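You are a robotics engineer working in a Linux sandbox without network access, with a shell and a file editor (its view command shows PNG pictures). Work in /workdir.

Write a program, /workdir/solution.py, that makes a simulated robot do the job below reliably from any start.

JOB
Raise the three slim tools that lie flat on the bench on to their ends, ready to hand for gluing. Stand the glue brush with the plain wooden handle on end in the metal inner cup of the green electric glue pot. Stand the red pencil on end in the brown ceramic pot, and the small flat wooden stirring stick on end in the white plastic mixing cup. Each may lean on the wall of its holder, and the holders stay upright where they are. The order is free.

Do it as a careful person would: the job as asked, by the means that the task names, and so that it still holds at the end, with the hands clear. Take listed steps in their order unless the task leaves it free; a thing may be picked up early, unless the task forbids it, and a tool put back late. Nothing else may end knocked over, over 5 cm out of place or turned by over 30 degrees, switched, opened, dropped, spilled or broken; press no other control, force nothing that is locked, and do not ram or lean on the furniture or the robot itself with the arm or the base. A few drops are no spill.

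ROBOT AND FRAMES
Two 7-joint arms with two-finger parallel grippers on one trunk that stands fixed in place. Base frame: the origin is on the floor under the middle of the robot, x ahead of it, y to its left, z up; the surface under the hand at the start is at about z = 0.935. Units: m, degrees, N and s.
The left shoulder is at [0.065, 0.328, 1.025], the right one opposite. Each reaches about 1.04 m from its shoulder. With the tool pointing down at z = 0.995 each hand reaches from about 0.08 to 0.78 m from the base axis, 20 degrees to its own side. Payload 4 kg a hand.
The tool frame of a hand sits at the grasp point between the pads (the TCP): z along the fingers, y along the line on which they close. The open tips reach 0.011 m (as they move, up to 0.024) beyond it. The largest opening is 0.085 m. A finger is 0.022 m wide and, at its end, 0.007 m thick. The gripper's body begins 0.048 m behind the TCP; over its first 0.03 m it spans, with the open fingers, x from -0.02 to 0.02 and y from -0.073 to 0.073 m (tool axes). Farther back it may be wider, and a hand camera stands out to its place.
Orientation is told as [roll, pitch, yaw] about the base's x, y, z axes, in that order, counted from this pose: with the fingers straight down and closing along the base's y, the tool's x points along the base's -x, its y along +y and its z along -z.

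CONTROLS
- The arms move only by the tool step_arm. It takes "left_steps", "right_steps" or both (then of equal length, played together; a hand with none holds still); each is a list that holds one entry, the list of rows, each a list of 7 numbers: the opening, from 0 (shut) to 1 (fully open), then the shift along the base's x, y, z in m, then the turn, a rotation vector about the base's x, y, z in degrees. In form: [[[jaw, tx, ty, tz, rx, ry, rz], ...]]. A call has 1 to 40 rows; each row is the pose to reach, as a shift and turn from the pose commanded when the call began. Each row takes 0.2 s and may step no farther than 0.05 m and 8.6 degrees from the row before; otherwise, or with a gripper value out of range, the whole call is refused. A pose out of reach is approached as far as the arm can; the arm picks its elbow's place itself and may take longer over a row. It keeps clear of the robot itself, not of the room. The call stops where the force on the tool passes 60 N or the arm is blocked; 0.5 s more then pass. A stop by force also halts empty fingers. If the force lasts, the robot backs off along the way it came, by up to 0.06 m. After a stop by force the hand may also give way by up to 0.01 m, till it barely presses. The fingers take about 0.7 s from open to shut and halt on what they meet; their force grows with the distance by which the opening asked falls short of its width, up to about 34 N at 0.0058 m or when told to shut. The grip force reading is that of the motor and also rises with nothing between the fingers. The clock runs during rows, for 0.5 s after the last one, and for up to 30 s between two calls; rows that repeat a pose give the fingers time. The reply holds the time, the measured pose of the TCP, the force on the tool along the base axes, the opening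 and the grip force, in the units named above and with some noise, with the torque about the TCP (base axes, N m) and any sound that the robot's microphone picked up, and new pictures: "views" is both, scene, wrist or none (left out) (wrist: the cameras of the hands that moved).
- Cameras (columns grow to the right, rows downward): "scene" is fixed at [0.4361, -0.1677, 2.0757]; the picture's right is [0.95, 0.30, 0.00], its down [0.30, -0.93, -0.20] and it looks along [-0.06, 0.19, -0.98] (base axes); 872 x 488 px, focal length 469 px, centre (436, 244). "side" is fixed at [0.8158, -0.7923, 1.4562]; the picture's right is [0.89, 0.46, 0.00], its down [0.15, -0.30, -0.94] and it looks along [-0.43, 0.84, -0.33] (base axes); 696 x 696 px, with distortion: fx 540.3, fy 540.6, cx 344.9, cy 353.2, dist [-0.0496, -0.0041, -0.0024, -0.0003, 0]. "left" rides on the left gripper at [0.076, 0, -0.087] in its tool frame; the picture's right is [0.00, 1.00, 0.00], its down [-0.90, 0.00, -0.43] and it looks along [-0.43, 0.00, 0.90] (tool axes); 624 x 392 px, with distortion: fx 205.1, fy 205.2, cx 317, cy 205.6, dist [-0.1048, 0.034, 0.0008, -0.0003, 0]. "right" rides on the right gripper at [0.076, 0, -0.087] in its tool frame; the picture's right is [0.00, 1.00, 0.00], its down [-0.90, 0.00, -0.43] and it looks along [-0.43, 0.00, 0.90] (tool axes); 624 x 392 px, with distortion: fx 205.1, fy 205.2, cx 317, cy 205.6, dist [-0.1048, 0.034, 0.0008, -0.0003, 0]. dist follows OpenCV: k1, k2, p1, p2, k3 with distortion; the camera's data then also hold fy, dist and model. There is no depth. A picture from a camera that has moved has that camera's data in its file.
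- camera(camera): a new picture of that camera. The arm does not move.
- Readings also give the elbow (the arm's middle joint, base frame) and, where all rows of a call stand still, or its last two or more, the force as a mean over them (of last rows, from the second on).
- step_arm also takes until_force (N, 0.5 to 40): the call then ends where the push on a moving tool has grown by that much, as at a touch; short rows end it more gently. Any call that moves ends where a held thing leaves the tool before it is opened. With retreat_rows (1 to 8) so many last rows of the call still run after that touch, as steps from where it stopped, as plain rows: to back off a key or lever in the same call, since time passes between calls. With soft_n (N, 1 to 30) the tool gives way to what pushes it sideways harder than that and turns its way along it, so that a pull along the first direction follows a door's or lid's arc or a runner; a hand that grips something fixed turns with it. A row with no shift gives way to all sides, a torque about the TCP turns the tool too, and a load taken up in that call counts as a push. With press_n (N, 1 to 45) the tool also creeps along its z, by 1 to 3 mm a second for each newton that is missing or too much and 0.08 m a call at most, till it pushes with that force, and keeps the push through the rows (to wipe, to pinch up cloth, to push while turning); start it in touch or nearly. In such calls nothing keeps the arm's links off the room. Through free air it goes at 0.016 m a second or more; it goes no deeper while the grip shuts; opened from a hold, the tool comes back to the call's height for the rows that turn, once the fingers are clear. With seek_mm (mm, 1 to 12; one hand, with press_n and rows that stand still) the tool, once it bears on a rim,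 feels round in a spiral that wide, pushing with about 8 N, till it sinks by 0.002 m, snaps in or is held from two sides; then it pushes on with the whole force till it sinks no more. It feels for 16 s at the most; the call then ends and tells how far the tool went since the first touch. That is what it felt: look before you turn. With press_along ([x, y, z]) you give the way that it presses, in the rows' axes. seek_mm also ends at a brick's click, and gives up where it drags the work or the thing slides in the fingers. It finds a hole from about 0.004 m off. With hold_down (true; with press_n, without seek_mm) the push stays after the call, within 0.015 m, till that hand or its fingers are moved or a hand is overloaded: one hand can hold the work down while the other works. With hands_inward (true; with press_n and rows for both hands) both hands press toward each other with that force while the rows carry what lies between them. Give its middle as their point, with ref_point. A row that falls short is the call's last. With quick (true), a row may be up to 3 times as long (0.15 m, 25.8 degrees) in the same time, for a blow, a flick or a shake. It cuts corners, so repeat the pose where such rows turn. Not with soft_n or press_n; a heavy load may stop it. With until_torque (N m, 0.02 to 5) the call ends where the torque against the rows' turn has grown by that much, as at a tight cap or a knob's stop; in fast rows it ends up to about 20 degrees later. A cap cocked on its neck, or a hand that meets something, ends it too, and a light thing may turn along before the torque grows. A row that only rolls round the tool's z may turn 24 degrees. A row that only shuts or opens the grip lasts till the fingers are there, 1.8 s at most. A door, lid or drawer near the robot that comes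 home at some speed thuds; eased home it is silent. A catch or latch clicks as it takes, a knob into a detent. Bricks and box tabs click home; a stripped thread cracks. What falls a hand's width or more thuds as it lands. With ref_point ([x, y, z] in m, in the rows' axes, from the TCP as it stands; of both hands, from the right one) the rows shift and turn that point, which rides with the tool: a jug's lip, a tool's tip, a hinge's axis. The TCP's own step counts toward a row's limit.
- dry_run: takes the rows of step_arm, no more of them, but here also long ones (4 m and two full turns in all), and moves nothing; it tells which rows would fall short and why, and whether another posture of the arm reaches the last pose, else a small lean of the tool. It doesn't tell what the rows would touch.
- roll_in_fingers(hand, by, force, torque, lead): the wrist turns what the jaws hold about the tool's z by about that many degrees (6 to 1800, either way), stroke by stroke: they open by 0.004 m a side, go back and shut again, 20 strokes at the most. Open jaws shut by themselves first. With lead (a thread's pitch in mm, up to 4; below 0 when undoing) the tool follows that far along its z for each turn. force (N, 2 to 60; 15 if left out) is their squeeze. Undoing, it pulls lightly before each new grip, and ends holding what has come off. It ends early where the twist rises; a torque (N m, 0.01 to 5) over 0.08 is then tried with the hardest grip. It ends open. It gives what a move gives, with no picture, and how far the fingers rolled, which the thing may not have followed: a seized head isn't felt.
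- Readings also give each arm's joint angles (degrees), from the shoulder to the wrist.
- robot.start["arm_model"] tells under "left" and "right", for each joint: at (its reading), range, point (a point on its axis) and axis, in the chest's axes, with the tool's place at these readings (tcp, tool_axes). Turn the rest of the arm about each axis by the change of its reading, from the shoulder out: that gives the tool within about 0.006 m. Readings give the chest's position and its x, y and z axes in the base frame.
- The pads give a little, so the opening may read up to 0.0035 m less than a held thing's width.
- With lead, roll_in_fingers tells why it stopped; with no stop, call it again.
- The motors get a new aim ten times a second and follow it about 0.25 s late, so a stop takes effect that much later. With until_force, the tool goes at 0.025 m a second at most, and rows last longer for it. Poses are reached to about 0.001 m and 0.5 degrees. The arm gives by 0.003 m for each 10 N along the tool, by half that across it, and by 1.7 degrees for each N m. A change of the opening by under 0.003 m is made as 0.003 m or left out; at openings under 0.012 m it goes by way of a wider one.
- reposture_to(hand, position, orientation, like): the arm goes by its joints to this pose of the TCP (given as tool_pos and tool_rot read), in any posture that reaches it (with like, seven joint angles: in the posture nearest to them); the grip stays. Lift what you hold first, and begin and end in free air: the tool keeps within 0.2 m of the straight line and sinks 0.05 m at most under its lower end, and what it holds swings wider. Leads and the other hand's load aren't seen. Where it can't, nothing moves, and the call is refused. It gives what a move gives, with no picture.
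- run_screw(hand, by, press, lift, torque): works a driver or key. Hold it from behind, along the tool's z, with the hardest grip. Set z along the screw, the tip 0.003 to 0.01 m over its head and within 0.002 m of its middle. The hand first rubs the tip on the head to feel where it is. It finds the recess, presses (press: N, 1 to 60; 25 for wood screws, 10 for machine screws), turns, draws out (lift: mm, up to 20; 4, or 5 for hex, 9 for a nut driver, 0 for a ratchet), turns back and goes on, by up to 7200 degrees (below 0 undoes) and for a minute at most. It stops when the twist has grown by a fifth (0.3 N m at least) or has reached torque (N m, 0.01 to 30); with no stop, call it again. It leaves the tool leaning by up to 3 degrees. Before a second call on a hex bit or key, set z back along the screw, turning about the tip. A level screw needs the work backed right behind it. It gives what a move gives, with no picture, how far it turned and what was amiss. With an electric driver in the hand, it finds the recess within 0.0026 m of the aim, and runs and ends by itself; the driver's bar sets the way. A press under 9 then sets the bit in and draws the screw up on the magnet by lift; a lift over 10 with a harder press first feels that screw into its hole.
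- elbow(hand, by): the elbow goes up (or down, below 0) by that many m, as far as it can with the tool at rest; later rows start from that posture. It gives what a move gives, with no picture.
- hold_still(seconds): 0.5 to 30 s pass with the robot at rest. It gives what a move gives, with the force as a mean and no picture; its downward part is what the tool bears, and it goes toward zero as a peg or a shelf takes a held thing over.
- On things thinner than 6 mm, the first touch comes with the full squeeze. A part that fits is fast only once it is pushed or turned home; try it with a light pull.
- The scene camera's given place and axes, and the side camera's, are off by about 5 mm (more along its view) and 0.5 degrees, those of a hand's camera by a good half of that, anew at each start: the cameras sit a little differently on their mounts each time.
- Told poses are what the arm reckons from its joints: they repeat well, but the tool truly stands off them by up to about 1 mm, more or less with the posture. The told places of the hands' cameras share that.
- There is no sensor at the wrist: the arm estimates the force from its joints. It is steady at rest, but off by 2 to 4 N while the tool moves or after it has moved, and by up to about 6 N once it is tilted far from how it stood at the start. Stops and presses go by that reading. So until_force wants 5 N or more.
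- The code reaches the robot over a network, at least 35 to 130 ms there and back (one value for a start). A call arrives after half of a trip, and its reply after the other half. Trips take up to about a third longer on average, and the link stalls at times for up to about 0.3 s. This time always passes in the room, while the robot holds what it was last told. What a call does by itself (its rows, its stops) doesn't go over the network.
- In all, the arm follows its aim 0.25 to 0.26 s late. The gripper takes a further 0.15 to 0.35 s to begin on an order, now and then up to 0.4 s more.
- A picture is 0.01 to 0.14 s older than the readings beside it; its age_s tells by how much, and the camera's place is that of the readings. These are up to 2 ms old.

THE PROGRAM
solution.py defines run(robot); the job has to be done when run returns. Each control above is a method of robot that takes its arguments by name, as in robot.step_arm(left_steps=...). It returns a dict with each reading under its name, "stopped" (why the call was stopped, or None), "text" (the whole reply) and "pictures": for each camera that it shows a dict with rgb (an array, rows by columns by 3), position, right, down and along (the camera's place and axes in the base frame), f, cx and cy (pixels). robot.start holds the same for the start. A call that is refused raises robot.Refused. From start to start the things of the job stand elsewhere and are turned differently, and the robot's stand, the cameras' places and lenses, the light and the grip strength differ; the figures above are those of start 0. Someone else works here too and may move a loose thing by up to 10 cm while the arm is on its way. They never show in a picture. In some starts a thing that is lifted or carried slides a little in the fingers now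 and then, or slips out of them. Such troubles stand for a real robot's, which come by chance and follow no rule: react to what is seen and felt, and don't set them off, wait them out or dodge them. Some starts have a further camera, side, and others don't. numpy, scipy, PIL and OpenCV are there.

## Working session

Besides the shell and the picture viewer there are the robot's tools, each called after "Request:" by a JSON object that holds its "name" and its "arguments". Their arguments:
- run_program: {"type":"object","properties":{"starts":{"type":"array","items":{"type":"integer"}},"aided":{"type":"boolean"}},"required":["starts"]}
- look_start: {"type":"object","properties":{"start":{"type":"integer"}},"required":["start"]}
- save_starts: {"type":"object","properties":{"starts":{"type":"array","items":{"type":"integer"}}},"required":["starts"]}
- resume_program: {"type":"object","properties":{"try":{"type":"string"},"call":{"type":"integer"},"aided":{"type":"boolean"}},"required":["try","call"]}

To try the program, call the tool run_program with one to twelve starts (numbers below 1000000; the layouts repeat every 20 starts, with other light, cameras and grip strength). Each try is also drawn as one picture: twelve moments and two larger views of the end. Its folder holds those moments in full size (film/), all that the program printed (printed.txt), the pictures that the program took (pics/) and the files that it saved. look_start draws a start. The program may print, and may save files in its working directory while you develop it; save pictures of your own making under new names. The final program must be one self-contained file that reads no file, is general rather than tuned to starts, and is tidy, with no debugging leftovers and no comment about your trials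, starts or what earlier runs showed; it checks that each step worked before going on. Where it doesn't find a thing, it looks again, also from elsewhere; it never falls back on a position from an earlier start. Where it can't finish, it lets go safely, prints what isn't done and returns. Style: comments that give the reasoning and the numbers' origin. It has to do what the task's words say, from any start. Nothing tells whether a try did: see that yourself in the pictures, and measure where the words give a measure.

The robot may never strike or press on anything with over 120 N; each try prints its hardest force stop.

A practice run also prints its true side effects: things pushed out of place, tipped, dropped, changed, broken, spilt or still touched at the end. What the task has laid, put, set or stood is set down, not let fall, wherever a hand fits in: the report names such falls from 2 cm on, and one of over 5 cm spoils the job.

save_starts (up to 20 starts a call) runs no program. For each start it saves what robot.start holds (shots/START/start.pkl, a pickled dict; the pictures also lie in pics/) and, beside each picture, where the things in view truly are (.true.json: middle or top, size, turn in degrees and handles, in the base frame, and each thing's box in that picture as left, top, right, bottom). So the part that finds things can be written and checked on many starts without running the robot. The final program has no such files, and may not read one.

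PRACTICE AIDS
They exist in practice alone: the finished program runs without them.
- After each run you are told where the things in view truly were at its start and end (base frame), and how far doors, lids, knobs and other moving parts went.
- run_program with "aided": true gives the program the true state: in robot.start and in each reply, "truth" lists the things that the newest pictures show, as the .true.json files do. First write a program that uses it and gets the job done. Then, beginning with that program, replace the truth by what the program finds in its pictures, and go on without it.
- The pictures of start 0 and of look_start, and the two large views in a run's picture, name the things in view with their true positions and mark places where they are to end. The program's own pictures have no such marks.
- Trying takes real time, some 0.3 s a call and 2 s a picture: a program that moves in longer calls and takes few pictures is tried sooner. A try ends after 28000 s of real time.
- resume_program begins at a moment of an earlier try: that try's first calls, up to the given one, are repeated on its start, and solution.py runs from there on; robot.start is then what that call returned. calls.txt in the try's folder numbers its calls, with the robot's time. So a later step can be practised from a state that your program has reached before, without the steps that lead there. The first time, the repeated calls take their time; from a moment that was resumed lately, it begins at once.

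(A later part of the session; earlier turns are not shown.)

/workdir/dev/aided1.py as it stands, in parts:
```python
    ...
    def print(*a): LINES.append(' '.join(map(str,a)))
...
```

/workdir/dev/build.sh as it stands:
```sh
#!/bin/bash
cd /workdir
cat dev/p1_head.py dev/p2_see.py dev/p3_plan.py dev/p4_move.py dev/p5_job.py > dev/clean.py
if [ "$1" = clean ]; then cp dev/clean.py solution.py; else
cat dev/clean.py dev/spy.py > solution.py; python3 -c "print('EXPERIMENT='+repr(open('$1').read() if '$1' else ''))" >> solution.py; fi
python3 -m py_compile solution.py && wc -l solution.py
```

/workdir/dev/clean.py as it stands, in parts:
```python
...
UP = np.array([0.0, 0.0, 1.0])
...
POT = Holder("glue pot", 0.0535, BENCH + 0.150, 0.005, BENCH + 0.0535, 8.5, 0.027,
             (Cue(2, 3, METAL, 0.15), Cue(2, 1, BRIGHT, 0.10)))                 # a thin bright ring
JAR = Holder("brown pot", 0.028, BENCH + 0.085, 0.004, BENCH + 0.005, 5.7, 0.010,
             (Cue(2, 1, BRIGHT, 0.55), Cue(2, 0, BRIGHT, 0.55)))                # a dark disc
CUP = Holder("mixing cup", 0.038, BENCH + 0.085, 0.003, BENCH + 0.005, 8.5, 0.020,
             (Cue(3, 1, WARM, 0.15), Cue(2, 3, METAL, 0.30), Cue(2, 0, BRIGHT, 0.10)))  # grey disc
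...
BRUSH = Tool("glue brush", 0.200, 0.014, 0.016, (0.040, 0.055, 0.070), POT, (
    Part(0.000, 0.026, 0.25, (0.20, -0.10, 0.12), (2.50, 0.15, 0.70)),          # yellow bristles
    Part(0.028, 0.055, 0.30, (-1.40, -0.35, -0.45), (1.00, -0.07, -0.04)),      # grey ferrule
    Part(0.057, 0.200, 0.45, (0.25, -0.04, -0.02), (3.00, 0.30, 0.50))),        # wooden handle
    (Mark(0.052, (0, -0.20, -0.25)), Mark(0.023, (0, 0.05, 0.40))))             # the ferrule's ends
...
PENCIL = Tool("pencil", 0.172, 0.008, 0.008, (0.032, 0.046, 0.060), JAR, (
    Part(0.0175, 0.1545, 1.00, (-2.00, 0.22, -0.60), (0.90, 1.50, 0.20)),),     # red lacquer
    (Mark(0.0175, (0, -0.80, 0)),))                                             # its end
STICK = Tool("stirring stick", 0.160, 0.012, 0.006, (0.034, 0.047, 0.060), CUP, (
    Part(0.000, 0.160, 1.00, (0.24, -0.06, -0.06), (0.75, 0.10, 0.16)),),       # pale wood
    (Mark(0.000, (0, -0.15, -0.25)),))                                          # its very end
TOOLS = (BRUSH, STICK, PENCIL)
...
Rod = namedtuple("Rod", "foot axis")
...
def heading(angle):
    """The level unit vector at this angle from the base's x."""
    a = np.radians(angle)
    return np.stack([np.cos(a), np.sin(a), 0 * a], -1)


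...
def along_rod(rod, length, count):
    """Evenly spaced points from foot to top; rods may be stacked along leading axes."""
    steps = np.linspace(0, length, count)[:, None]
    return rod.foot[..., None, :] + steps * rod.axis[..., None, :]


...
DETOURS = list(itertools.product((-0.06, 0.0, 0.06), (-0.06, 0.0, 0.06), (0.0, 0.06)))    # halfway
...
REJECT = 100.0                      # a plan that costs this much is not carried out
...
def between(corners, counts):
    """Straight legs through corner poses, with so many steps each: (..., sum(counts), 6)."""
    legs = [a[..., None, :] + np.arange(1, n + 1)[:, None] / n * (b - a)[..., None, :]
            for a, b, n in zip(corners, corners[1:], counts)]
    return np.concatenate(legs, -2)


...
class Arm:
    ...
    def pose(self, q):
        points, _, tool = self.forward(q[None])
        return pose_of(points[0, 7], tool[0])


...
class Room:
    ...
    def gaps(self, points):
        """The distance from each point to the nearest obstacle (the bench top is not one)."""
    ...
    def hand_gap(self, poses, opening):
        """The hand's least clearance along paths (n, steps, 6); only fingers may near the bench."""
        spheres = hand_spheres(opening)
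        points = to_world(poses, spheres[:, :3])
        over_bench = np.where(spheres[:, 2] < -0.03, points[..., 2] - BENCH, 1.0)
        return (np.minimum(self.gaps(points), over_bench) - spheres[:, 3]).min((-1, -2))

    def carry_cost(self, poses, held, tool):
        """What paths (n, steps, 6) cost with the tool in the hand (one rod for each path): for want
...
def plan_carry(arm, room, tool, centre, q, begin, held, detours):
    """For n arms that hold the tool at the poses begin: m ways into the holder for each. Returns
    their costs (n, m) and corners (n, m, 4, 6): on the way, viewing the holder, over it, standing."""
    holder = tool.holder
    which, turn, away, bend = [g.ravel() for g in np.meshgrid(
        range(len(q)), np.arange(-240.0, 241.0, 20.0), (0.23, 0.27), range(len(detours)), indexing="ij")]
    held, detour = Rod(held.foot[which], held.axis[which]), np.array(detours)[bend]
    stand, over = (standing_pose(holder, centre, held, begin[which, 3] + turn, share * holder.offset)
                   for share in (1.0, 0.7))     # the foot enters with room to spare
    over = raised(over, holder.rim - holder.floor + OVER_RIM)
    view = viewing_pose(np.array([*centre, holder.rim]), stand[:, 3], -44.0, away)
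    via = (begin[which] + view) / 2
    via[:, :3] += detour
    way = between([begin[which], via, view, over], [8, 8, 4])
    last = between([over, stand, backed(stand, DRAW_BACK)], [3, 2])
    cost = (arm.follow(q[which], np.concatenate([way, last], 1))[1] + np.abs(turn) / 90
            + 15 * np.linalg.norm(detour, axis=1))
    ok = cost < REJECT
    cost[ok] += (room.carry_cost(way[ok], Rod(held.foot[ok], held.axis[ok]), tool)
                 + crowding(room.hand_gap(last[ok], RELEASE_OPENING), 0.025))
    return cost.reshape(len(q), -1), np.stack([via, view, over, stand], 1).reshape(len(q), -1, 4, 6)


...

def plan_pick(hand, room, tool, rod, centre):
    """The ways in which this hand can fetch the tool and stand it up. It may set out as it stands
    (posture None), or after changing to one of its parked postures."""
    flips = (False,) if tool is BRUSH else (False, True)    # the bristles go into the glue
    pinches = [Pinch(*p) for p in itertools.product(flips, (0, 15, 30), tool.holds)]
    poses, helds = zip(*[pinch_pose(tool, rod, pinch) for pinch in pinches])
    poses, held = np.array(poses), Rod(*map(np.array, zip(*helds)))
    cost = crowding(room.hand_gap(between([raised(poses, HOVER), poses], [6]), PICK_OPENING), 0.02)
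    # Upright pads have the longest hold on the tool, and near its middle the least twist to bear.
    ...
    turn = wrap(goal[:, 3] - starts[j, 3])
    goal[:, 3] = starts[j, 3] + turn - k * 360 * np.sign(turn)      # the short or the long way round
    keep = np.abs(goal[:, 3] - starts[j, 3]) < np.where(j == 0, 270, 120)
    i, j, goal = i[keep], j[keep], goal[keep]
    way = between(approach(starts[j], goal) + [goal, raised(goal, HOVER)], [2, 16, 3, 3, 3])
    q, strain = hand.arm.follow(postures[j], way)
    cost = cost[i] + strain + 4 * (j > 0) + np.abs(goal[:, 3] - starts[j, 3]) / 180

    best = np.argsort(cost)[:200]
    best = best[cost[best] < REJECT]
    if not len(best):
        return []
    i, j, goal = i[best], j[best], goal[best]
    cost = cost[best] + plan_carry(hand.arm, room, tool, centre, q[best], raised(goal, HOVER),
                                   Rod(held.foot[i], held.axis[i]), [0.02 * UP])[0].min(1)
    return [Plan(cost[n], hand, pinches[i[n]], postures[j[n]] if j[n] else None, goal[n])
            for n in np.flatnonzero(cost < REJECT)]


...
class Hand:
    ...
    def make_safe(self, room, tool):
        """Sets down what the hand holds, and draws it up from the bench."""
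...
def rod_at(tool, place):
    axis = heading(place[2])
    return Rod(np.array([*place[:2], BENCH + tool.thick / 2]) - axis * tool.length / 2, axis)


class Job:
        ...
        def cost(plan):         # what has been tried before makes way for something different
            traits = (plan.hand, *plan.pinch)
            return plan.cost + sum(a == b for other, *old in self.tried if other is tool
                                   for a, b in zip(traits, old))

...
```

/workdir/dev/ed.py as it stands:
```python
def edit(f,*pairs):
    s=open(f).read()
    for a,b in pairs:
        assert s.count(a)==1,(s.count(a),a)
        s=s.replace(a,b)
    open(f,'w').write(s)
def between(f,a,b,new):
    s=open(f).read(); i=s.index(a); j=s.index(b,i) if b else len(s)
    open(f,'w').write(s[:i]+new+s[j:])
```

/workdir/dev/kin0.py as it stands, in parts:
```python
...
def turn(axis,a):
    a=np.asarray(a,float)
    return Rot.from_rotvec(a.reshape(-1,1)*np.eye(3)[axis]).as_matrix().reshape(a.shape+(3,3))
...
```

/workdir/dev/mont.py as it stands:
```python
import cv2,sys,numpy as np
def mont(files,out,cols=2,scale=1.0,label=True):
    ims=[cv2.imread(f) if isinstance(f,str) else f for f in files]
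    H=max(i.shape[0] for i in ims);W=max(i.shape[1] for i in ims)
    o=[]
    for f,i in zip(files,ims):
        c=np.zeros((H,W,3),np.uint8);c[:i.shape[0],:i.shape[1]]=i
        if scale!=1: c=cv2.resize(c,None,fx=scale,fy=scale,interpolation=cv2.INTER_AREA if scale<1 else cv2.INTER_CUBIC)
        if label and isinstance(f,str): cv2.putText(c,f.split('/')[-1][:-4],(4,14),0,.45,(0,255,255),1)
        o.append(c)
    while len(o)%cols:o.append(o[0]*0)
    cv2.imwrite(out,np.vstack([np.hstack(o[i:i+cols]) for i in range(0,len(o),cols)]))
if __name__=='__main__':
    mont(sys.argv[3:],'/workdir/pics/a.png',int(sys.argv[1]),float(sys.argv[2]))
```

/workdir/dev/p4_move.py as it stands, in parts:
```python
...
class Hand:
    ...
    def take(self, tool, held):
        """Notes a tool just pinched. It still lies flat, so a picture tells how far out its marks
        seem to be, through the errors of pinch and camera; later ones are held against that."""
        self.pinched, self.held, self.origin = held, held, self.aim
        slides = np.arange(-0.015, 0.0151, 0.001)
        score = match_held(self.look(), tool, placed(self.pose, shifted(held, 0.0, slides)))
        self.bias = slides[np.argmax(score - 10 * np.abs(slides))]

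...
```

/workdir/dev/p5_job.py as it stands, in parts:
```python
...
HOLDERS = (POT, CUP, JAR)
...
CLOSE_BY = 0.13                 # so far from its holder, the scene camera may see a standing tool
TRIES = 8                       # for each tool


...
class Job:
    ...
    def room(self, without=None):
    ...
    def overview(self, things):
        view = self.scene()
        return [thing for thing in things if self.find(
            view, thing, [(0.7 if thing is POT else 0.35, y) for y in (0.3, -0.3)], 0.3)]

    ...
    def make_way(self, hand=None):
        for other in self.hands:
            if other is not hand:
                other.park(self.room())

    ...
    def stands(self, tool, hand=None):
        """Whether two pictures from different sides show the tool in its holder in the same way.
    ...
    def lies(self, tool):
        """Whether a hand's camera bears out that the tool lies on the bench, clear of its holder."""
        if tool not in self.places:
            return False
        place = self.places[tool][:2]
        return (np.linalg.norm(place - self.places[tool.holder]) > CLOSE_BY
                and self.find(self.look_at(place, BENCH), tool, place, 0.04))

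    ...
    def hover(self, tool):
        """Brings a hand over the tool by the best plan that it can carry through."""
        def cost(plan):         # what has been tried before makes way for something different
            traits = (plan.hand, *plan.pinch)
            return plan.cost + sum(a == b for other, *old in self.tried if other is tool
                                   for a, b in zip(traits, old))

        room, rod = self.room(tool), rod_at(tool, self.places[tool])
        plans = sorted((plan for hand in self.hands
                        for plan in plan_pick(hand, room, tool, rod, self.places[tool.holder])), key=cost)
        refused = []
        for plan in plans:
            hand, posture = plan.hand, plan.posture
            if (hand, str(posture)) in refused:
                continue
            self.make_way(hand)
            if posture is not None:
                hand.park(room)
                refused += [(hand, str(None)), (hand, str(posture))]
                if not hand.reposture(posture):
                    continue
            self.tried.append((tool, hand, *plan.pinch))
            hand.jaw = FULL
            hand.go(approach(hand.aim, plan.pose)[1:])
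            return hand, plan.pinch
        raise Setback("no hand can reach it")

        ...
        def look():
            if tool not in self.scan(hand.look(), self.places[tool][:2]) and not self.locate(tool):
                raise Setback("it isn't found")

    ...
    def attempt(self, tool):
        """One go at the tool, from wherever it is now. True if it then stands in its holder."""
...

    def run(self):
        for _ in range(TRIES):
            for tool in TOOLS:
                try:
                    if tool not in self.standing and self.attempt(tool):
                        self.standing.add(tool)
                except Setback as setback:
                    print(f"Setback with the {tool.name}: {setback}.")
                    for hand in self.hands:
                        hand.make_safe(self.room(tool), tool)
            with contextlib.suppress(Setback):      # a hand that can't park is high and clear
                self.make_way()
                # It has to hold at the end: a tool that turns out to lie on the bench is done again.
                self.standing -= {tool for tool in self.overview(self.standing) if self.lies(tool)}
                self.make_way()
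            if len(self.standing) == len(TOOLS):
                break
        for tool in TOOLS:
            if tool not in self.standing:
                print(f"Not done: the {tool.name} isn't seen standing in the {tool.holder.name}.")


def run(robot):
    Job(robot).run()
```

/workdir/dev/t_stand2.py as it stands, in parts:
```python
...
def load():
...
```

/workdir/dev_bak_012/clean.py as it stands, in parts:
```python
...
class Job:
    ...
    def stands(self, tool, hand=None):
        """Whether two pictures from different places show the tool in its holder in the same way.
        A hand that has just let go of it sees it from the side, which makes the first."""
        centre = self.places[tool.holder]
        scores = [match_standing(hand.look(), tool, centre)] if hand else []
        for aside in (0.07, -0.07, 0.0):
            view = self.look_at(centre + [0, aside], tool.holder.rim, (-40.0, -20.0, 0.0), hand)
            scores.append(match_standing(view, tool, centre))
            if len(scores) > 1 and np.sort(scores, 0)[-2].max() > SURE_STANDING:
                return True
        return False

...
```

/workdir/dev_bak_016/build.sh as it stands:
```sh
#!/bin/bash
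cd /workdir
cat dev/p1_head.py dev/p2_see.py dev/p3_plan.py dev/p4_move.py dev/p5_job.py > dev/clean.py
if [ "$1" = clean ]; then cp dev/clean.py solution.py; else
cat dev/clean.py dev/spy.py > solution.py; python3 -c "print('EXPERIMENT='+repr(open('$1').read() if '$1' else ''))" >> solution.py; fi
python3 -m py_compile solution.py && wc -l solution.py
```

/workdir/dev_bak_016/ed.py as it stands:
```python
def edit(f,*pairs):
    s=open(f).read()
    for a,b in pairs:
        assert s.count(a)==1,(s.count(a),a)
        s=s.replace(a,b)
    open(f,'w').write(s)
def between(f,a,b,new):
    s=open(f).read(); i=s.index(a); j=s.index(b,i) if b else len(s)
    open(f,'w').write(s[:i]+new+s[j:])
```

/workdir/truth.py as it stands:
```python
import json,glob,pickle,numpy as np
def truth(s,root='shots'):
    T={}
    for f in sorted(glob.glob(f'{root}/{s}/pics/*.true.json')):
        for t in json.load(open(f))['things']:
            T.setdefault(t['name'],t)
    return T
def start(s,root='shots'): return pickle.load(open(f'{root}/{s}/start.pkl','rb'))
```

```bash
cd /workdir; grep -h 'fetch/pinch' runs/01[678]_*/lines.txt | awk '{print $3,$7,$14,$16,$17,$18,$19}' | sort -k3,3n | awk '{printf "%s | ", $0} END {print ""}' | cut -c1-3000; cat dev/t_plan.py; cat dev/show.py; cat runs/018_start55/lines.txt | cut -c1-200 | awk '$1>40 && $1<270' | grep -v 'overview' | grep -i 'brush\|plan\|==\|!!\|repost'
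```

```text
10 (from err -0. -0.]   | 105 (from [ -1. 2.]   | 11 (from err 1. 1.]   | 111 (from [6. 4.]    | 12 (from [-3. -1.]    | 12 (from [-4. -3.]    | 12 (from err -1. -0.]   | 12 (from err -1. -1.]   | 12 (from err -1. -2.]   | 15 (from err 0. 1.]   | 17 (from err 1. -1.]   | 17 (from err 1. -1.]   | 17 (from err 4. -0. 1.]  | 18 (from [ -0. 0.]   | 18 (from [ -0. 1.]   | 18 (from err 0. 2.]   | 18 (from err 1. 1.]   | 18 (from err 3. -1. 1.]  | 19 (from [-0. 0.]    | 19 (from err 0. 2.]   | 19 (from err 1. -1.]   | 21 (from [3. 0.]    | 21 (from err -0. -0.]   | 21 (from err -0. -1.]   | 21 (from err 0. -1.]   | 21 (from err 0. -2.]   | 22 (from [-4. -1.]    | 22 (from err 0. -1.]   | 23 (from err 0. 1.]   | 23 (from err 0. 1.]   | 24 (from [343. 92.] !!GAUGE   | 25 (from err -0. 0.]   | 25 (from err 0. 1.]   | 26 (from [ -0. -1.]   | 26 (from err -0. -1.]   | 27 (from err 0. 0.]   | 27 (from err 1. 0.]   | 27 (from err 3. -1. 1.]  | 27 (from err 3. -1.]   | 28 (from [-2. -1.]    | 28 (from err 8. -1. 1.]  | 29 (from [0. 0.]    | 29 (from err -0. -1.]   | 29 (from err 2. -0. 0.]  | 30 (from err 0. 0.]   | 30 (from err 1. 5.]   | 31 (from err 1. -2.]   | 31 (from err 1. -2.]   | 32 (from err 1. -1. 0.]  | 33 (from err -1. -2.]   | 33 (from err 6. 1. -0.]  | 36 (from [1. 0.]    | 37 (from [ -309. 67.] !!GAUGE  | 37 (from err -0. -0.]   | 37 (from err 3. -1. 1.]  | 39 (from err 0. 0.]   | 40 (from err -0. -0.]   | 41 (from err -0. -1.]   | 41 (from err 3. -1.]   | 42 (from err 4. -1. 1.]  | 43 (from [-1. -0.]    | 44 (from [7. 3.]    | 44 (from err 5. -1. 1.]  | 48 (from [-1. -0.]    | 49 (from [ -1. 2.]   | 5 (from err 1. -0. -0.]  | 5 (from err 1. 0.]   | 5 (from err 1. 1.]   | 5 (from err 4. 2. -0.]  | 52 (from err 1. 1.]   | 53 (from err 4. -1. 1.]  | 55 (from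 [7. 4.]    | 56 (from err 5. -2. 1.]  | 57 (from [-1. 0.]    | 58 (from err 3. -0. 0.]  | 6 (from [ -2. -0.]   | 6 (from [-0. -1.]    | 6 (from [3. 0.]    | 6 (from [5. 1.]    | 6 (from err -0. -0.]   | 6 (from err -2. -1.]   | 6 (from err 0. 0.]   | 6 (from err 0. 2.]   | 6 (from err 1. -1. -0.]  | 6 (from err 1. 1.]   | 6 (from err 2. -0. 0.]  | 6 (from err 2. 3.]   | 6 (from err 3. -0. -1.]  | 6 (from err 3. -0. 1.]  | 60 (from [-10. -6.] !!GAUGE   | 67 (from [ 0. -0.]   | 72 (from [-4. -1.]    | 81 (from [7. 5.]    | 86 (from [ -1. 2.]   | 9 (from [ -1. 3.]   | 9 (from [7. 4.]    | 9 (from err 1. -0. -0.]  | 9 (from err 1. -1. 0.]  | 9 (from err 3. -1. 1.]  | 9 (from err 8. -1. 2.]  | 
import sys,time; sys.path.insert(0,'.')
from truth import *
exec(open('dev/clean.py').read())
from multiprocessing import Pool
np.set_printoptions(precision=3,suppress=True,linewidth=170)
TN={POT:'glue pot liner',JAR:'brush jar',CUP:'mixing cup'}
class R: pass
def one(a):
    s,seed=a; r=R(); r.start=start(s); T=truth(s); J=Job(r); out=[]; rng=np.random.default_rng(seed*100+s)
    for h in J.hands:
        h.joints=h.arm.postures[2]; h.aim=h.pose=h.arm.pose(h.joints)
    for h,n in TN.items(): J.places[h]=np.array(T[n]['centre'][:2])
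    for t in TOOLS: J.places[t]=np.array([*T[t.name]['centre'][:2],180. if t is BRUSH else T[t.name]['yaw']])
    for t in TOOLS:
        while seed:
            p=J.places[t]+[*(rng.uniform(.03,.1)*heading(rng.uniform(0,360)))[:2],rng.uniform(-30,30)]
            if p[0]>J.places[POT][0]-.49 and J.room(t).gaps(along_rod(rod_at(t,p),t.length,20)).min()>.012: J.places[t]=p; break
        t0=time.time(); room=J.room(t); rod=rod_at(t,J.places[t])
        P=[sorted(plan_pick(h,room,t,rod,J.places[t.holder]),key=lambda p:p.cost)[:1] for h in J.hands]; P=sum(P,[])
        if not P: out.append(f'{s}/{seed} {t.name} NONE {J.places[t]}')
        else:
            p=min(P,key=lambda p:p.cost)
            if p.cost>20 or (t is BRUSH and not seed and s<2): out.append(f'{s}/{seed} {t.name[:6]} {[(o.hand.name[0],round(float(o.cost),1)) for o in P]} {tuple(p.pinch)} {J.places[t]} holder {J.places[t.holder]} gap {room.hand_gap(p.pose[None,None],PICK_OPENING)} t {time.time()-t0:.1f}')
        del J.places[t]; J.lifted.add(t)
    return out
if __name__=='__main__':
    with Pool(2) as P:
        for o in P.imap(one,[(s,k) for k in map(int,sys.argv[1:]) for s in range(20)]):
            for l in o: print(l,flush=True)
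import sys,pickle,glob; sys.path.insert(0,'/workdir/dev')
from mont import *
# usage: show.py cols scale run:idx,idx ...
L=[]
for a in sys.argv[3:]:
    r,ix=a.split(':'); d=glob.glob('/workdir/runs/'+r.replace('_','_start'))[0]; LOG=pickle.load(open(d+'/log.pkl','rb'))
    for i in ix.split(','):
        im=LOG[int(i)][5]['rgb'][...,::-1].copy()
        if im.shape[1]!=624: im=cv2.resize(im,(624,349),interpolation=cv2.INTER_AREA)
        cv2.putText(im,f'{r}:{i} {LOG[int(i)][0]}',(4,14),0,.45,(0,255,0),1); L.append(im)
mont(L,'/workdir/pics/a.png',int(sys.argv[1]),float(sys.argv[2]))
  47.0 !!STOP stand/bring stopped in row 4 (left hand): the held thing left the tool; the commanded pose is now the measured one
  47.0 !!PRINT Setback with the glue brush: the left hand didn't arrive (stopped in row 4 (left hand): the held thing left the tool; the commanded pose is now the measured one).
  51.5 == stirring stick
  58.7  reposture survey/make_way left [75.0, -28.0, 61.0, 84.0, 25.0, 108.0, 45.0]
  79.4  plan stirring stick right (True, 30, 0.034) [46.0, 2.0, -17.0, 109.0, 28.0, 49.0, -56.0] [('left', 26, np.float64(22.2)), ('right', 28, np.float64(7.5))]
  79.4    match 10 fetch/scan/find glue brush 0.39 [  0.381   0.197 173.546] err 3
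 112.4 == pencil
 120.4  reposture survey/make_way right [75.0, -28.0, 61.0, 84.0, 26.0, 108.0, -135.0]
 142.0  plan pencil right (False, 0, 0.06) [75.0, 12.0, 22.0, 90.0, -5.0, 78.0, -152.0] [('left', 4, np.float64(47.9)), ('right', 72, np.float64(6.7))]
 166.4 !!STOP stand stopped in row 25 (right hand): the force on the tool changed by as much as was asked; the commanded pose now 
 181.0  reposture make_way right [75.0, -28.0, 61.0, 84.0, 26.0, 108.0, -135.0]
 184.2 == glue brush
 195.3    match 37 lies/find glue brush 0.93 [  0.377   0.196 172.509] err 2
 195.3 !!PRINT Setback with the glue brush: no hand can reach it.
 202.8 == glue brush
 216.7    match 41 lies/find glue brush 0.92 [  0.377   0.196 172.709] err 1
 216.7 !!PRINT Setback with the glue brush: no hand can reach it.
 222.5 == glue brush
 233.3    match 45 lies/find glue brush 0.92 [  0.378   0.194 172.951] err 3
 233.3 !!PRINT Setback with the glue brush: no hand can reach it.
 239.1 == glue brush
 249.9    match 49 lies/find glue brush 0.92 [  0.378   0.196 172.877] err 1
 255.4  plan glue brush left (False, 30, 0.055) [19.0, -23.0, -16.0, 127.0, 10.0, 49.0, -33.0] [('left', 0, -1), ('right', 0, -1), ('left', 0, -1), ('right', 0, -1), ('left', 0, -1), ('right', 0, -1),
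 255.4    match 50 fetch/scan/find glue brush 0.92 [  0.381   0.195 172.785] err 4
 261.2    match 51 fetch/still_there glue brush 0.87 [  0.381   0.197 171.895] err 3
 267.7 !!TOOL SHIFT glue brush [0.378, 0.197, 0.943] [0.355, 0.214, 0.943] -98.0 -99.0
 267.7 !!STOP fetch/lift stopped in row 7 (left hand): the held thing left the tool; the commanded pose is now the measured one
 267.7 !!PRINT Setback with the glue brush: the left hand didn't arrive (stopped in row 7 (left hand): the held thing left the tool; the commanded pose is now the measured one).
```

```bash
cd /workdir; grep 'gauge' runs/018_start47/lines.txt runs/018_start50/lines.txt | cut -c1-150; python3 dev/show.py 3 0.7 018_47:12,13,15 018_50:18,19,20
```

```text
runs/018_start47/lines.txt:  54.5    gauge 6 fetch/pinch slant 15 (from 15) foot moved 0 bias -3 err [ 2. -0.  0.]  
runs/018_start47/lines.txt:  99.1    gauge 11 fetch/pinch slant 30 (from 30) foot moved 0 bias -15 err [2. 1. 1.]  
runs/018_start47/lines.txt: 102.2    gauge 12 fetch/lift slant 30 (from 30) foot moved 0 bias -15 err [2. 1. 1.]  
runs/018_start47/lines.txt: 107.0    gauge 13 stand/bring slant 30 (from 30) foot moved 0 bias -15 err [2. 1. 2.]  
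runs/018_start47/lines.txt: 109.2    gauge 15 stand slant 30 (from 30) foot moved 20 bias -15 err [19.  0. 12.] !!GAUGE !!SAG
runs/018_start47/lines.txt: 111.7    gauge 16 stand/bring slant 30 (from 30) foot moved 20 bias -15 err [19. -1. 11.] !!GAUGE 
runs/018_start47/lines.txt: 114.0    gauge 18 stand slant 30 (from 30) foot moved 20 bias -15 err [19. -0. 11.] !!GAUGE 
runs/018_start47/lines.txt: 177.5    gauge 28 fetch/pinch slant 15 (from 15) foot moved 0 bias 3 err [ 8. -1.  1.]  
runs/018_start47/lines.txt: 180.1    gauge 29 fetch/lift slant 15 (from 15) foot moved 0 bias 3 err [ 7. -1.  1.]  
runs/018_start47/lines.txt: 183.5    gauge 30 stand/bring slant 15 (from 15) foot moved 0 bias 3 err [ 7. -1. -1.]  
runs/018_start47/lines.txt: 186.2    gauge 32 stand slant 15 (from 15) foot moved 0 bias 3 err [ 6. -1. -0.]  
runs/018_start47/lines.txt: 235.9    gauge 42 fetch/pinch slant 15 (from 15) foot moved 0 bias -1 err [ 4. -1.  1.]  
runs/018_start47/lines.txt: 238.8    gauge 43 fetch/lift slant 15 (from 15) foot moved 0 bias -1 err [ 4. -1.  1.]  
runs/018_start47/lines.txt: 244.8    gauge 44 stand/bring slant 15 (from 15) foot moved 0 bias -1 err [ 4. -1.  1.]  
runs/018_start47/lines.txt: 247.4    gauge 46 stand slant 15 (from 15) foot moved 0 bias -1 err [ 3. -1.  1.]  
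runs/018_start50/lines.txt:  52.3    gauge 6 fetch/pinch slant 15 (from 15) foot moved 0 bias -4 err [1. 0. 0.]  
runs/018_start50/lines.txt:  55.1    gauge 7 fetch/lift slant 15 (from 15) foot moved 0 bias -4 err [ 0. -1.  1.]  
runs/018_start50/lines.txt:  61.0    gauge 8 stand/bring slant 15 (from 15) foot moved 0 bias -4 err [0. 0. 1.]  
runs/018_start50/lines.txt:  63.9    gauge 10 stand slant 15 (from 15) foot moved 0 bias -4 err [ 0.  0. -0.]  
runs/018_start50/lines.txt: 105.2    gauge 18 fetch/pinch slant 30 (from 30) foot moved 0 bias -8 err [3. 0. 2.]  
runs/018_start50/lines.txt: 108.0    gauge 19 fetch/lift slant 30 (from 30) foot moved 12 bias -8 err [13.  0.  8.] !!GAUGE !!SAG
runs/018_start50/lines.txt: 115.5    gauge 20 stand/bring slant 30 (from 30) foot moved 12 bias -8 err [14.  0.  8.] !!GAUGE 
runs/018_start50/lines.txt: 117.7    gauge 22 stand slant 30 (from 30) foot moved 12 bias -8 err [14.  0.  8.] !!GAUGE 
runs/018_start50/lines.txt: 153.6    gauge 30 fetch/pinch slant -0 (from -0) foot moved 0 bias 0 err [11.  0.  0.]  
runs/018_start50/lines.txt: 156.2    gauge 31 fetch/lift slant -0 (from -0) foot moved 0 bias 0 err [10. -0. -0.]  
runs/018_start50/lines.txt: 161.0    gauge 32 stand/bring slant -0 (from -0) foot moved 0 bias 0 err [10. -0.  0.]  
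runs/018_start50/lines.txt: 163.9    gauge 34 stand slant -0 (from -0) foot moved 0 bias 0 err [10.  0.  0.]  
```

```bash
cd /workdir; python3 dev/show.py 3 0.75 018_47:11,12,15 018_50:18,19,20; python3 - <<'E'
import glob,re,collections
B=collections.defaultdict(list)
for f in glob.glob('runs/01[678]_*/lines.txt'):
    tool=None
    for l in open(f):
        if '==' in l: tool=l.split('== ')[1].strip()
        m=re.search(r'fetch/pinch slant (\S+) .*bias (\S+) err \[\s*(\S+)',l)
        if m and abs(float(m[3].rstrip(']')))<20: B[tool,abs(int(m[1]))].append((int(m[2]),int(float(m[3]))))
for k in sorted(B): print(k,sorted(B[k]))
E
```

```text
('glue brush', 0) [(-4, 1), (-4, 3)]
('glue brush', 15) [(-5, 3), (-5, 5), (-4, -1), (-4, 1), (-3, -2), (-3, 1), (-3, 2), (-3, 3), (-3, 4), (-3, 4), (-3, 4), (-3, 5), (-2, 1), (-2, 1), (-2, 1), (-2, 3), (-1, -3), (-1, 4), (-1, 8)]
('glue brush', 30) [(-3, 0), (-3, 3), (-1, 3), (-1, 5)]
('pencil', 0) [(0, -7), (0, -6), (0, -4), (0, -3), (0, 1), (0, 6), (0, 11)]
('pencil', 15) [(-2, 2), (-2, 4), (0, -3), (0, 5), (1, -7), (1, -6), (1, -6), (2, -5), (3, -4), (3, 5), (3, 5), (3, 8)]
('pencil', 30) [(-2, 3), (0, 9)]
('stirring stick', 15) [(-3, -1), (-1, 4), (0, 4), (1, -3), (1, -2), (1, 1), (2, -1), (3, -1)]
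('stirring stick', 30) [(-15, 2), (-8, 3), (-4, 1), (-3, -1), (-2, 4), (0, -2), (0, -2), (0, -2), (0, 2), (1, -3), (2, 0), (2, 3), (3, -1), (4, -1)]
```

View /workdir/pics/a.png

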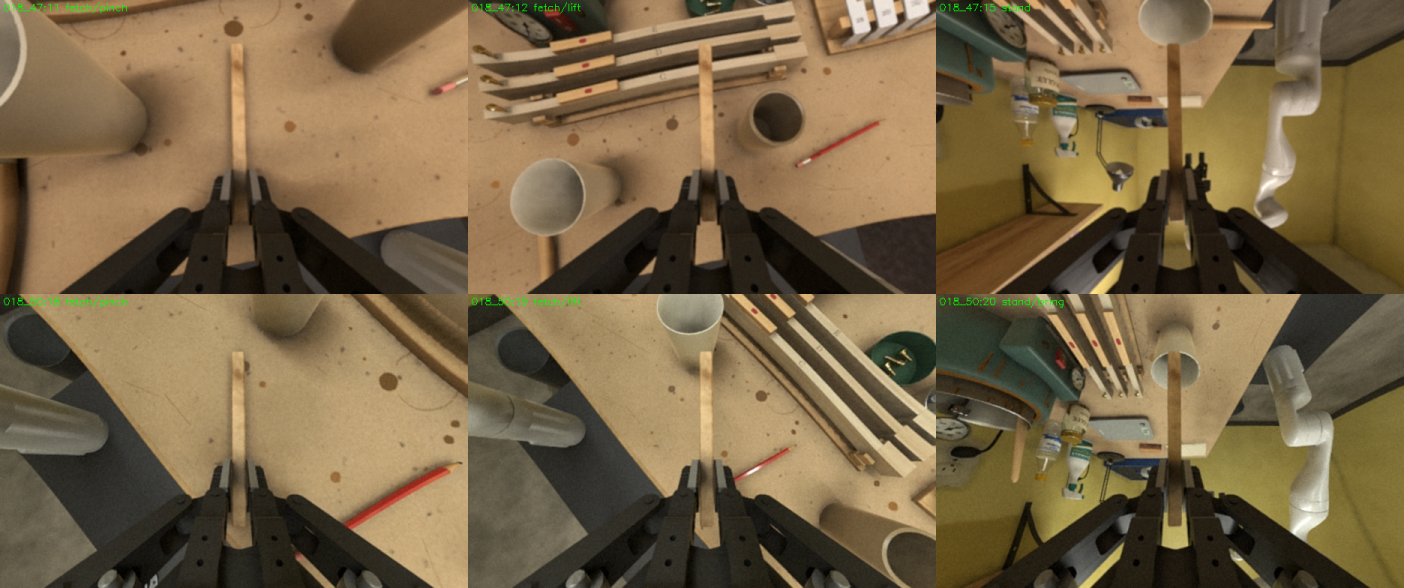

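```bash
cd /workdir; nproc; python3 - <<'E'
import sys; sys.path.insert(0,'dev')
from ed import *
edit('dev/p4_move.py',("slides = np.arange(-0.015, 0.0151, 0.001)","slides = np.arange(-0.005, 0.0051, 0.001)      # farther off, it would be a knot in the wood"))
s=open('dev/t_plan.py').read()
s=s.replace(".min()>.012",".min()>.008").replace("rng.uniform(-30,30)","rng.uniform(-45,45)").replace("if p.cost>20 or (t is BRUSH and not seed and s<2)","if p.cost>60").replace("NONE {J.places[t]}'","NONE {J.places[t]} gap {room.gaps(along_rod(rod,t.length,20)).min():.3f} holders {J.places[CUP]} {J.places[JAR]} clutter {room.clutter:.2f}'")
open('dev/t_plan3.py','w').write(s)
E
bash dev/build.sh; time python3 dev/t_plan3.py 1 2 3 4 5 6 | cut -c1-170
```

```text
2
1311 solution.py
18/1 glue b [('l', 67.0)] (False, 30, 0.055) [  0.438   0.147 159.98 ] holder [0.775 0.1  ] gap [0.017] t 1.5
2/2 glue b [('l', 67.5)] (False, 0, 0.04) [  0.199   0.302 208.418] holder [0.675 0.2  ] gap [0.001] t 0.3
19/3 glue brush NONE [  0.379   0.199 161.15 ] gap 0.050 holders [0.429 0.089] [ 0.479 -0.219] clutter 0.54
7/4 stirri [('l', 82.9)] (False, 0, 0.047) [  0.404   0.006 -29.032] holder [0.374 0.088] gap [0.009] t 0.7
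7/5 stirri [('l', 85.2), ('r', 90.4)] (True, 0, 0.047) [  0.411  -0.017 -44.919] holder [0.374 0.088] gap [-0.001] t 1.5
17/5 glue b [('l', 75.3)] (False, 0, 0.055) [  0.235   0.288 156.067] holder [0.725 0.15 ] gap [-0.002] t 0.5
19/5 pencil [('r', 82.9)] (False, 15, 0.06) [ 0.507 -0.338 98.046] holder [ 0.479 -0.219] gap [-0.008] t 0.9
19/6 pencil [('r', 93.4)] (True, 15, 0.032) [  0.479  -0.298 120.547] holder [ 0.479 -0.219] gap [-0.007] t 0.9
real	5m55.283s
user	11m31.840s
sys	0m4.941s
```

```bash
cd /workdir; cat > dev/t_why.py <<'E'
import sys,time; sys.path.insert(0,'.')
from truth import *
src=open('dev/clean.py').read()
src=src.replace("    best = np.argsort(cost)[:200]\n","    best = np.argsort(cost)[:200]\n    print(hand.name,'pick costs',np.sort(cost)[[0,5,20,50,100]],(cost<REJECT).sum(),[(tuple(pinches[i[n]]),j[n],goal[n,3].round(),strain[n].round()) for n in best[:4]])\n")
src=src.replace("    ok = cost < REJECT\n","    ok = cost < REJECT\n    c0=cost.copy(); print('  carry joints',np.sort(cost)[[0,5,20]],ok.sum())\n")
src=src.replace("    return cost.reshape(len(q), -1), np","    n=cost.argmin(); print('  carry total',np.sort(cost)[[0,5,20]],'best: joints',c0[n],'turn',turn[n],'hand gap',room.hand_gap(way[n][None],.014),room.hand_gap(last[n][None],.04),room.carry_cost(way[n][None],Rod(held.foot[n][None],held.axis[n][None]),tool))\n    return cost.reshape(len(q), -1), np")
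exec(src)
np.set_printoptions(precision=3,suppress=True,linewidth=170,legacy='1.25')
TN={POT:'glue pot liner',JAR:'brush jar',CUP:'mixing cup'}
class R: pass
def one(s,t,p,lifted=()):
    r=R(); r.start=start(s); T=truth(s); J=Job(r)
    for h in J.hands:
        h.joints=h.arm.postures[2]; h.aim=h.pose=h.arm.pose(h.joints)
    for h,n in TN.items(): J.places[h]=np.array(T[n]['centre'][:2])
    for u in TOOLS: J.places[u]=np.array([*T[u.name]['centre'][:2],180. if u is BRUSH else T[u.name]['yaw']])
    for u in lifted: del J.places[u]; J.lifted.add(u)
    if p is not None: J.places[t]=np.array(p)
    room=J.room(t); rod=rod_at(t,J.places[t])
    for h in J.hands: print(' =>',min([p.cost for p in plan_pick(h,room,t,rod,J.places[t.holder])],default=None))
one(19,BRUSH,[0.379,0.199,161.15]); print(); one(15,BRUSH,[0.378,0.196,172.5]); print(); one(15,BRUSH,[0.378,0.196,172.5],[STICK,PENCIL]); print(); one(18,BRUSH,[0.438,0.147,159.98])
E
python3 dev/t_why.py | cut -c1-260
```

```text
Traceback (most recent call last):
  File "/workdir/dev/t_why.py", line 21, in <module>
    one(19,BRUSH,[0.379,0.199,161.15]); print(); one(15,BRUSH,[0.378,0.196,172.5]); print(); one(15,BRUSH,[0.378,0.196,172.5],[STICK,PENCIL]); print(); one(18,BRUSH,[0.438,0.147,159.98])
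    ~~~^^^^^^^^^^^^^^^^^^^^^^^^^^^^^^^
  File "/workdir/dev/t_why.py", line 20, in one
    for h in J.hands: print(' =>',min([p.cost for p in plan_pick(h,room,t,rod,J.places[t.holder])],default=None))
                                                       ~~~~~~~~~^^^^^^^^^^^^^^^^^^^^^^^^^^^^^^^^^
  File "<string>", line 678, in plan_pick
IndexError: index 100 is out of bounds for axis 0 with size 81
```

```bash
cd /workdir; sed -i 's/np.sort(cost)\[\[0,5,20,50,100\]\]/np.sort(cost)[[0,5,20,50]]/' dev/t_why.py; python3 dev/t_why.py | cut -c1-260
```

```text
left pick costs [  2.671   5.471   7.782 121.67 ] 42 [((False, 0, 0.04), 0, 161.0, 2.0), ((False, 0, 0.055), 0, 161.0, 2.0), ((False, 15, 0.04), 0, 161.0, 2.0), ((False, 0, 0.07), 0, 161.0, 2.0)]
  carry joints [114.914 115.916 119.458] 0
  carry total [114.914 115.916 119.458] best: joints 114.91357512352734 turn 180.0 hand gap [0.023] [0.062] [23.439]
 => None
right pick costs [123.612 133.192 139.985 307.151] 0 [((False, 30, 0.04), 0, -199.0, 121.0), ((False, 30, 0.04), 11, -199.0, 120.0), ((False, 30, 0.04), 3, -199.0, 121.0), ((False, 30, 0.055), 0, -199.0, 128.0)]
 => None

left pick costs [  3.681   7.666   8.666 123.557] 38 [((False, 0, 0.055), 0, 172.0, 3.0), ((False, 15, 0.04), 0, 172.0, 3.0), ((False, 0, 0.07), 0, 172.0, 3.0), ((False, 15, 0.055), 0, 172.0, 3.0)]
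  carry joints [ 2.515  6.76  13.453] 30
  carry total [17.064 26.587 38.643] best: joints 3.529457057410885 turn 160.0 hand gap [0.03] [0.035] [13.535]
 => 32.429710849008416
right pick costs [ 11.254  14.389  20.056 162.929] 33 [((False, 30, 0.04), 11, -188.0, 5.0), ((False, 30, 0.055), 11, -188.0, 5.0), ((False, 15, 0.055), 0, -188.0, 12.0), ((False, 15, 0.07), 0, -188.0, 11.0)]
  carry joints [104.139 109.856 112.826] 0
  carry total [104.139 109.856 112.826] best: joints 104.13863399210507 turn 100.0 hand gap [-0.088] [-0.04] [569.421]
 => None

left pick costs [ 61.722  82.144 129.609 180.042] 10 [((False, 30, 0.04), 2, -188.0, 9.0), ((False, 30, 0.04), 8, -188.0, 9.0), ((False, 30, 0.04), 11, 172.0, 10.0), ((False, 15, 0.07), 0, 172.0, 3.0)]
  carry joints [  2.515   6.76  107.297] 19
  carry total [ 97.185 107.854 121.464] best: joints 10.621690234105824 turn 140.0 hand gap [-0.009] [0.035] [86.563]
 => None
right pick costs [ 15.083  25.875 107.162 296.774] 20 [((False, 30, 0.07), 11, -188.0, 6.0), ((False, 30, 0.07), 16, 172.0, 12.0), ((False, 30, 0.07), 10, 172.0, 12.0), ((False, 30, 0.055), 11, -188.0, 5.0)]
  carry joints [104.139 110.065 115.172] 0
  carry total [104.139 110.065 115.172] best: joints 104.13863399210507 turn 100.0 hand gap [-0.088] [-0.04] [573.905]
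 => None

left pick costs [ 4.49   8.49  11.177 24.506] 51 [((False, 0, 0.07), 0, 160.0, 3.0), ((False, 15, 0.07), 0, 160.0, 3.0), ((False, 30, 0.055), 0, 160.0, 3.0), ((False, 15, 0.055), 0, 160.0, 3.0)]
  carry joints [ 16.811 118.821 122.148] 2
  carry total [ 60.766 118.821 122.148] best: joints 16.81130437581831 turn 180.0 hand gap [0.023] [0.05] [43.954]
 => 66.97906999879052
right pick costs [ 10.282  17.06   32.869 183.407] 21 [((False, 30, 0.055), 0, -200.0, 7.0), ((False, 30, 0.055), 11, -200.0, 4.0), ((False, 30, 0.07), 11, -200.0, 4.0), ((False, 30, 0.07), 0, -200.0, 10.0)]
  carry joints [106.078 108.756 135.99 ] 0
  carry total [106.078 108.756 135.99 ] best: joints 106.07752159731727 turn 100.0 hand gap [-0.141] [-0.098] [1017.985]
 => None
```

```bash
cd /workdir; sed 's/^exec(src)/src=src.replace("[0.02 * UP])[0].min(1)","DETOURS)[0].min(1)"); exec(src)/' dev/t_why.py > dev/t_why2.py; time python3 dev/t_why2.py | grep -v 'pick costs' | cut -c1-200
```

```text
  carry joints [4.519 6.873 9.666] 147
  carry total [17.127 20.791 26.694] best: joints 10.396904801169114 turn 180.0 hand gap [0.037] [0.047] [6.73]
 => 25.808666431119185
 => None

  carry joints [1.778 2.678 3.184] 497
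  carry total [ 9.314 12.798 17.378] best: joints 3.1348001898748166 turn -160.0 hand gap [0.04] [0.035] [6.179]
 => 19.435662151336434
  carry joints [  6.64   11.899 106.613] 7
  carry total [ 49.36  104.613 106.807] best: joints 8.318879302166831 turn -120.0 hand gap [-0.001] [0.049] [41.042]
 => 61.80493604534049

  carry joints [1.778 2.678 3.199] 243
  carry total [32.655 40.057 58.28 ] best: joints 8.765460340331897 turn 160.0 hand gap [0.001] [0.035] [23.889]
 => 95.11784739358315
  carry joints [  6.64   11.899 106.613] 7
  carry total [104.613 105.579 106.991] best: joints 104.6132571232221 turn 100.0 hand gap [-0.088] [-0.047] [650.798]
 => None

  carry joints [4.431 5.466 6.31 ] 249
  carry total [13.476 15.467 20.104] best: joints 7.624923011709853 turn -160.0 hand gap [0.043] [0.035] [5.851]
 => 22.381461795367123
  carry joints [  8.412 106.051 107.923] 4
  carry total [ 29.837 106.051 107.923] best: joints 9.719636985556328 turn -120.0 hand gap [0.016] [0.05] [20.118]
 => 41.312383355018085
real	1m8.983s
user	1m4.205s
sys	0m4.953s
```

```bash
cd /workdir; python3 - <<'E'
import sys; sys.path.insert(0,'dev')
from ed import *
edit('dev/p3_plan.py',
("def plan_pick(hand, room, tool, rod, centre):","def plan_pick(hand, room, tool, rod, centre, detours):"),
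("Rod(held.foot[i], held.axis[i]), [0.02 * UP])[0].min(1)","Rod(held.foot[i], held.axis[i]), detours)[0].min(1)"))
edit('dev/p5_job.py',
('''        plans = sorted((plan for hand in self.hands
                        for plan in plan_pick(hand, room, tool, rod, self.places[tool.holder])), key=cost)
''','''        centre = self.places[tool.holder]
        for detours in ([0.02 * UP], DETOURS):      # bent ways take far longer to go through
            plans = [p for hand in self.hands for p in plan_pick(hand, room, tool, rod, centre, detours)]
            if any(plan.cost < REJECT / 3 for plan in plans):
                break
'''),
("        for plan in plans:\n            hand, posture","        for plan in sorted(plans, key=cost):\n            hand, posture"),
("TRIES = 8                       # for each tool\n","TRIES, ROUNDS = 3, 3            # goes at a tool before the next has its turn, and rounds of that\n"))
between('dev/p5_job.py',"    def run(self):","def run(robot):",'''    def review(self):
        """It has to hold at the end: whatever the scene camera casts doubt on gets a close look."""
        self.make_way()
        seen = self.overview(HOLDERS + tuple(self.standing))
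        for tool in tuple(self.standing):
            if (tool in seen and self.lies(tool)) or not (tool.holder in seen or self.stands(tool)):
                self.standing.remove(tool)
        self.make_way()

    def run(self):
        for _ in range(ROUNDS):
            # A dropped tool is tried again at once: the next one, once it stands, may be in its way.
            for tool, _ in itertools.product(TOOLS, range(TRIES)):
                try:
                    if tool not in self.standing and self.attempt(tool):
                        self.standing.add(tool)
                except Setback as setback:
                    print(f"Setback with the {tool.name}: {setback}.")
                    for hand in self.hands:
                        hand.make_safe(self.room(tool), tool)
            with contextlib.suppress(Setback):      # a hand that can't park is high and clear
                self.review()
            if len(self.standing) == len(TOOLS):
                break
        for tool in TOOLS:
            if tool not in self.standing:
                print(f"Not done: the {tool.name} isn't seen standing in the {tool.holder.name}.")


''')
E
sed -i 's/J.places\[t.holder\])/J.places[t.holder],[0.02*UP])/' dev/t_plan.py dev/t_plan3.py dev/t_why.py
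bash dev/build.sh
cat > dev/t_lean.py <<'E'
import sys,glob,pickle; sys.path.insert(0,'.')
exec(open('dev/clean.py').read())
np.set_printoptions(precision=0,suppress=True,linewidth=200)
TN={'glue brush':'glue pot liner','pencil':'brush jar','stirring stick':'mixing cup'}
rows=[]
for d in sorted(sum([glob.glob(f'runs/{b}_start*') for b in sys.argv[2:]],[])):
    L=pickle.load(open(d+'/log.pkl','rb'))
    for i,l in enumerate(L):
        if l[0]=='stands' and L[i-1][0]=='stand/glimpse' and sys.argv[1] in l[1]:
            n=l[1]; a=L[i-1][6][n]; b=L[-1][6][n]; h=np.array(L[i-1][6][TN[n]]['centre']); pose=l[3]
            f=heading(pose[3]); s=heading(pose[3]+90)
            rel=lambda t:1000*np.array([(np.array(t['centre'])-h)@f,(np.array(t['centre'])-h)@s])
            rows.append((abs(90-b['tilt']) if n!='glue brush' else b['tilt'],f"{d[5:]} pitch {pose[4]:.0f} before: mid {rel(a)} tilt {a['tilt']} z {a['foot_top_z']} after {rel(l[6][n])} {l[6][n]['tilt']} end {rel(b)} {b['tilt']}"))
for r in sorted(rows)[::-1]: print(r[1])
E
python3 dev/t_lean.py stick 014 015 018
```

```text
1321 solution.py
```

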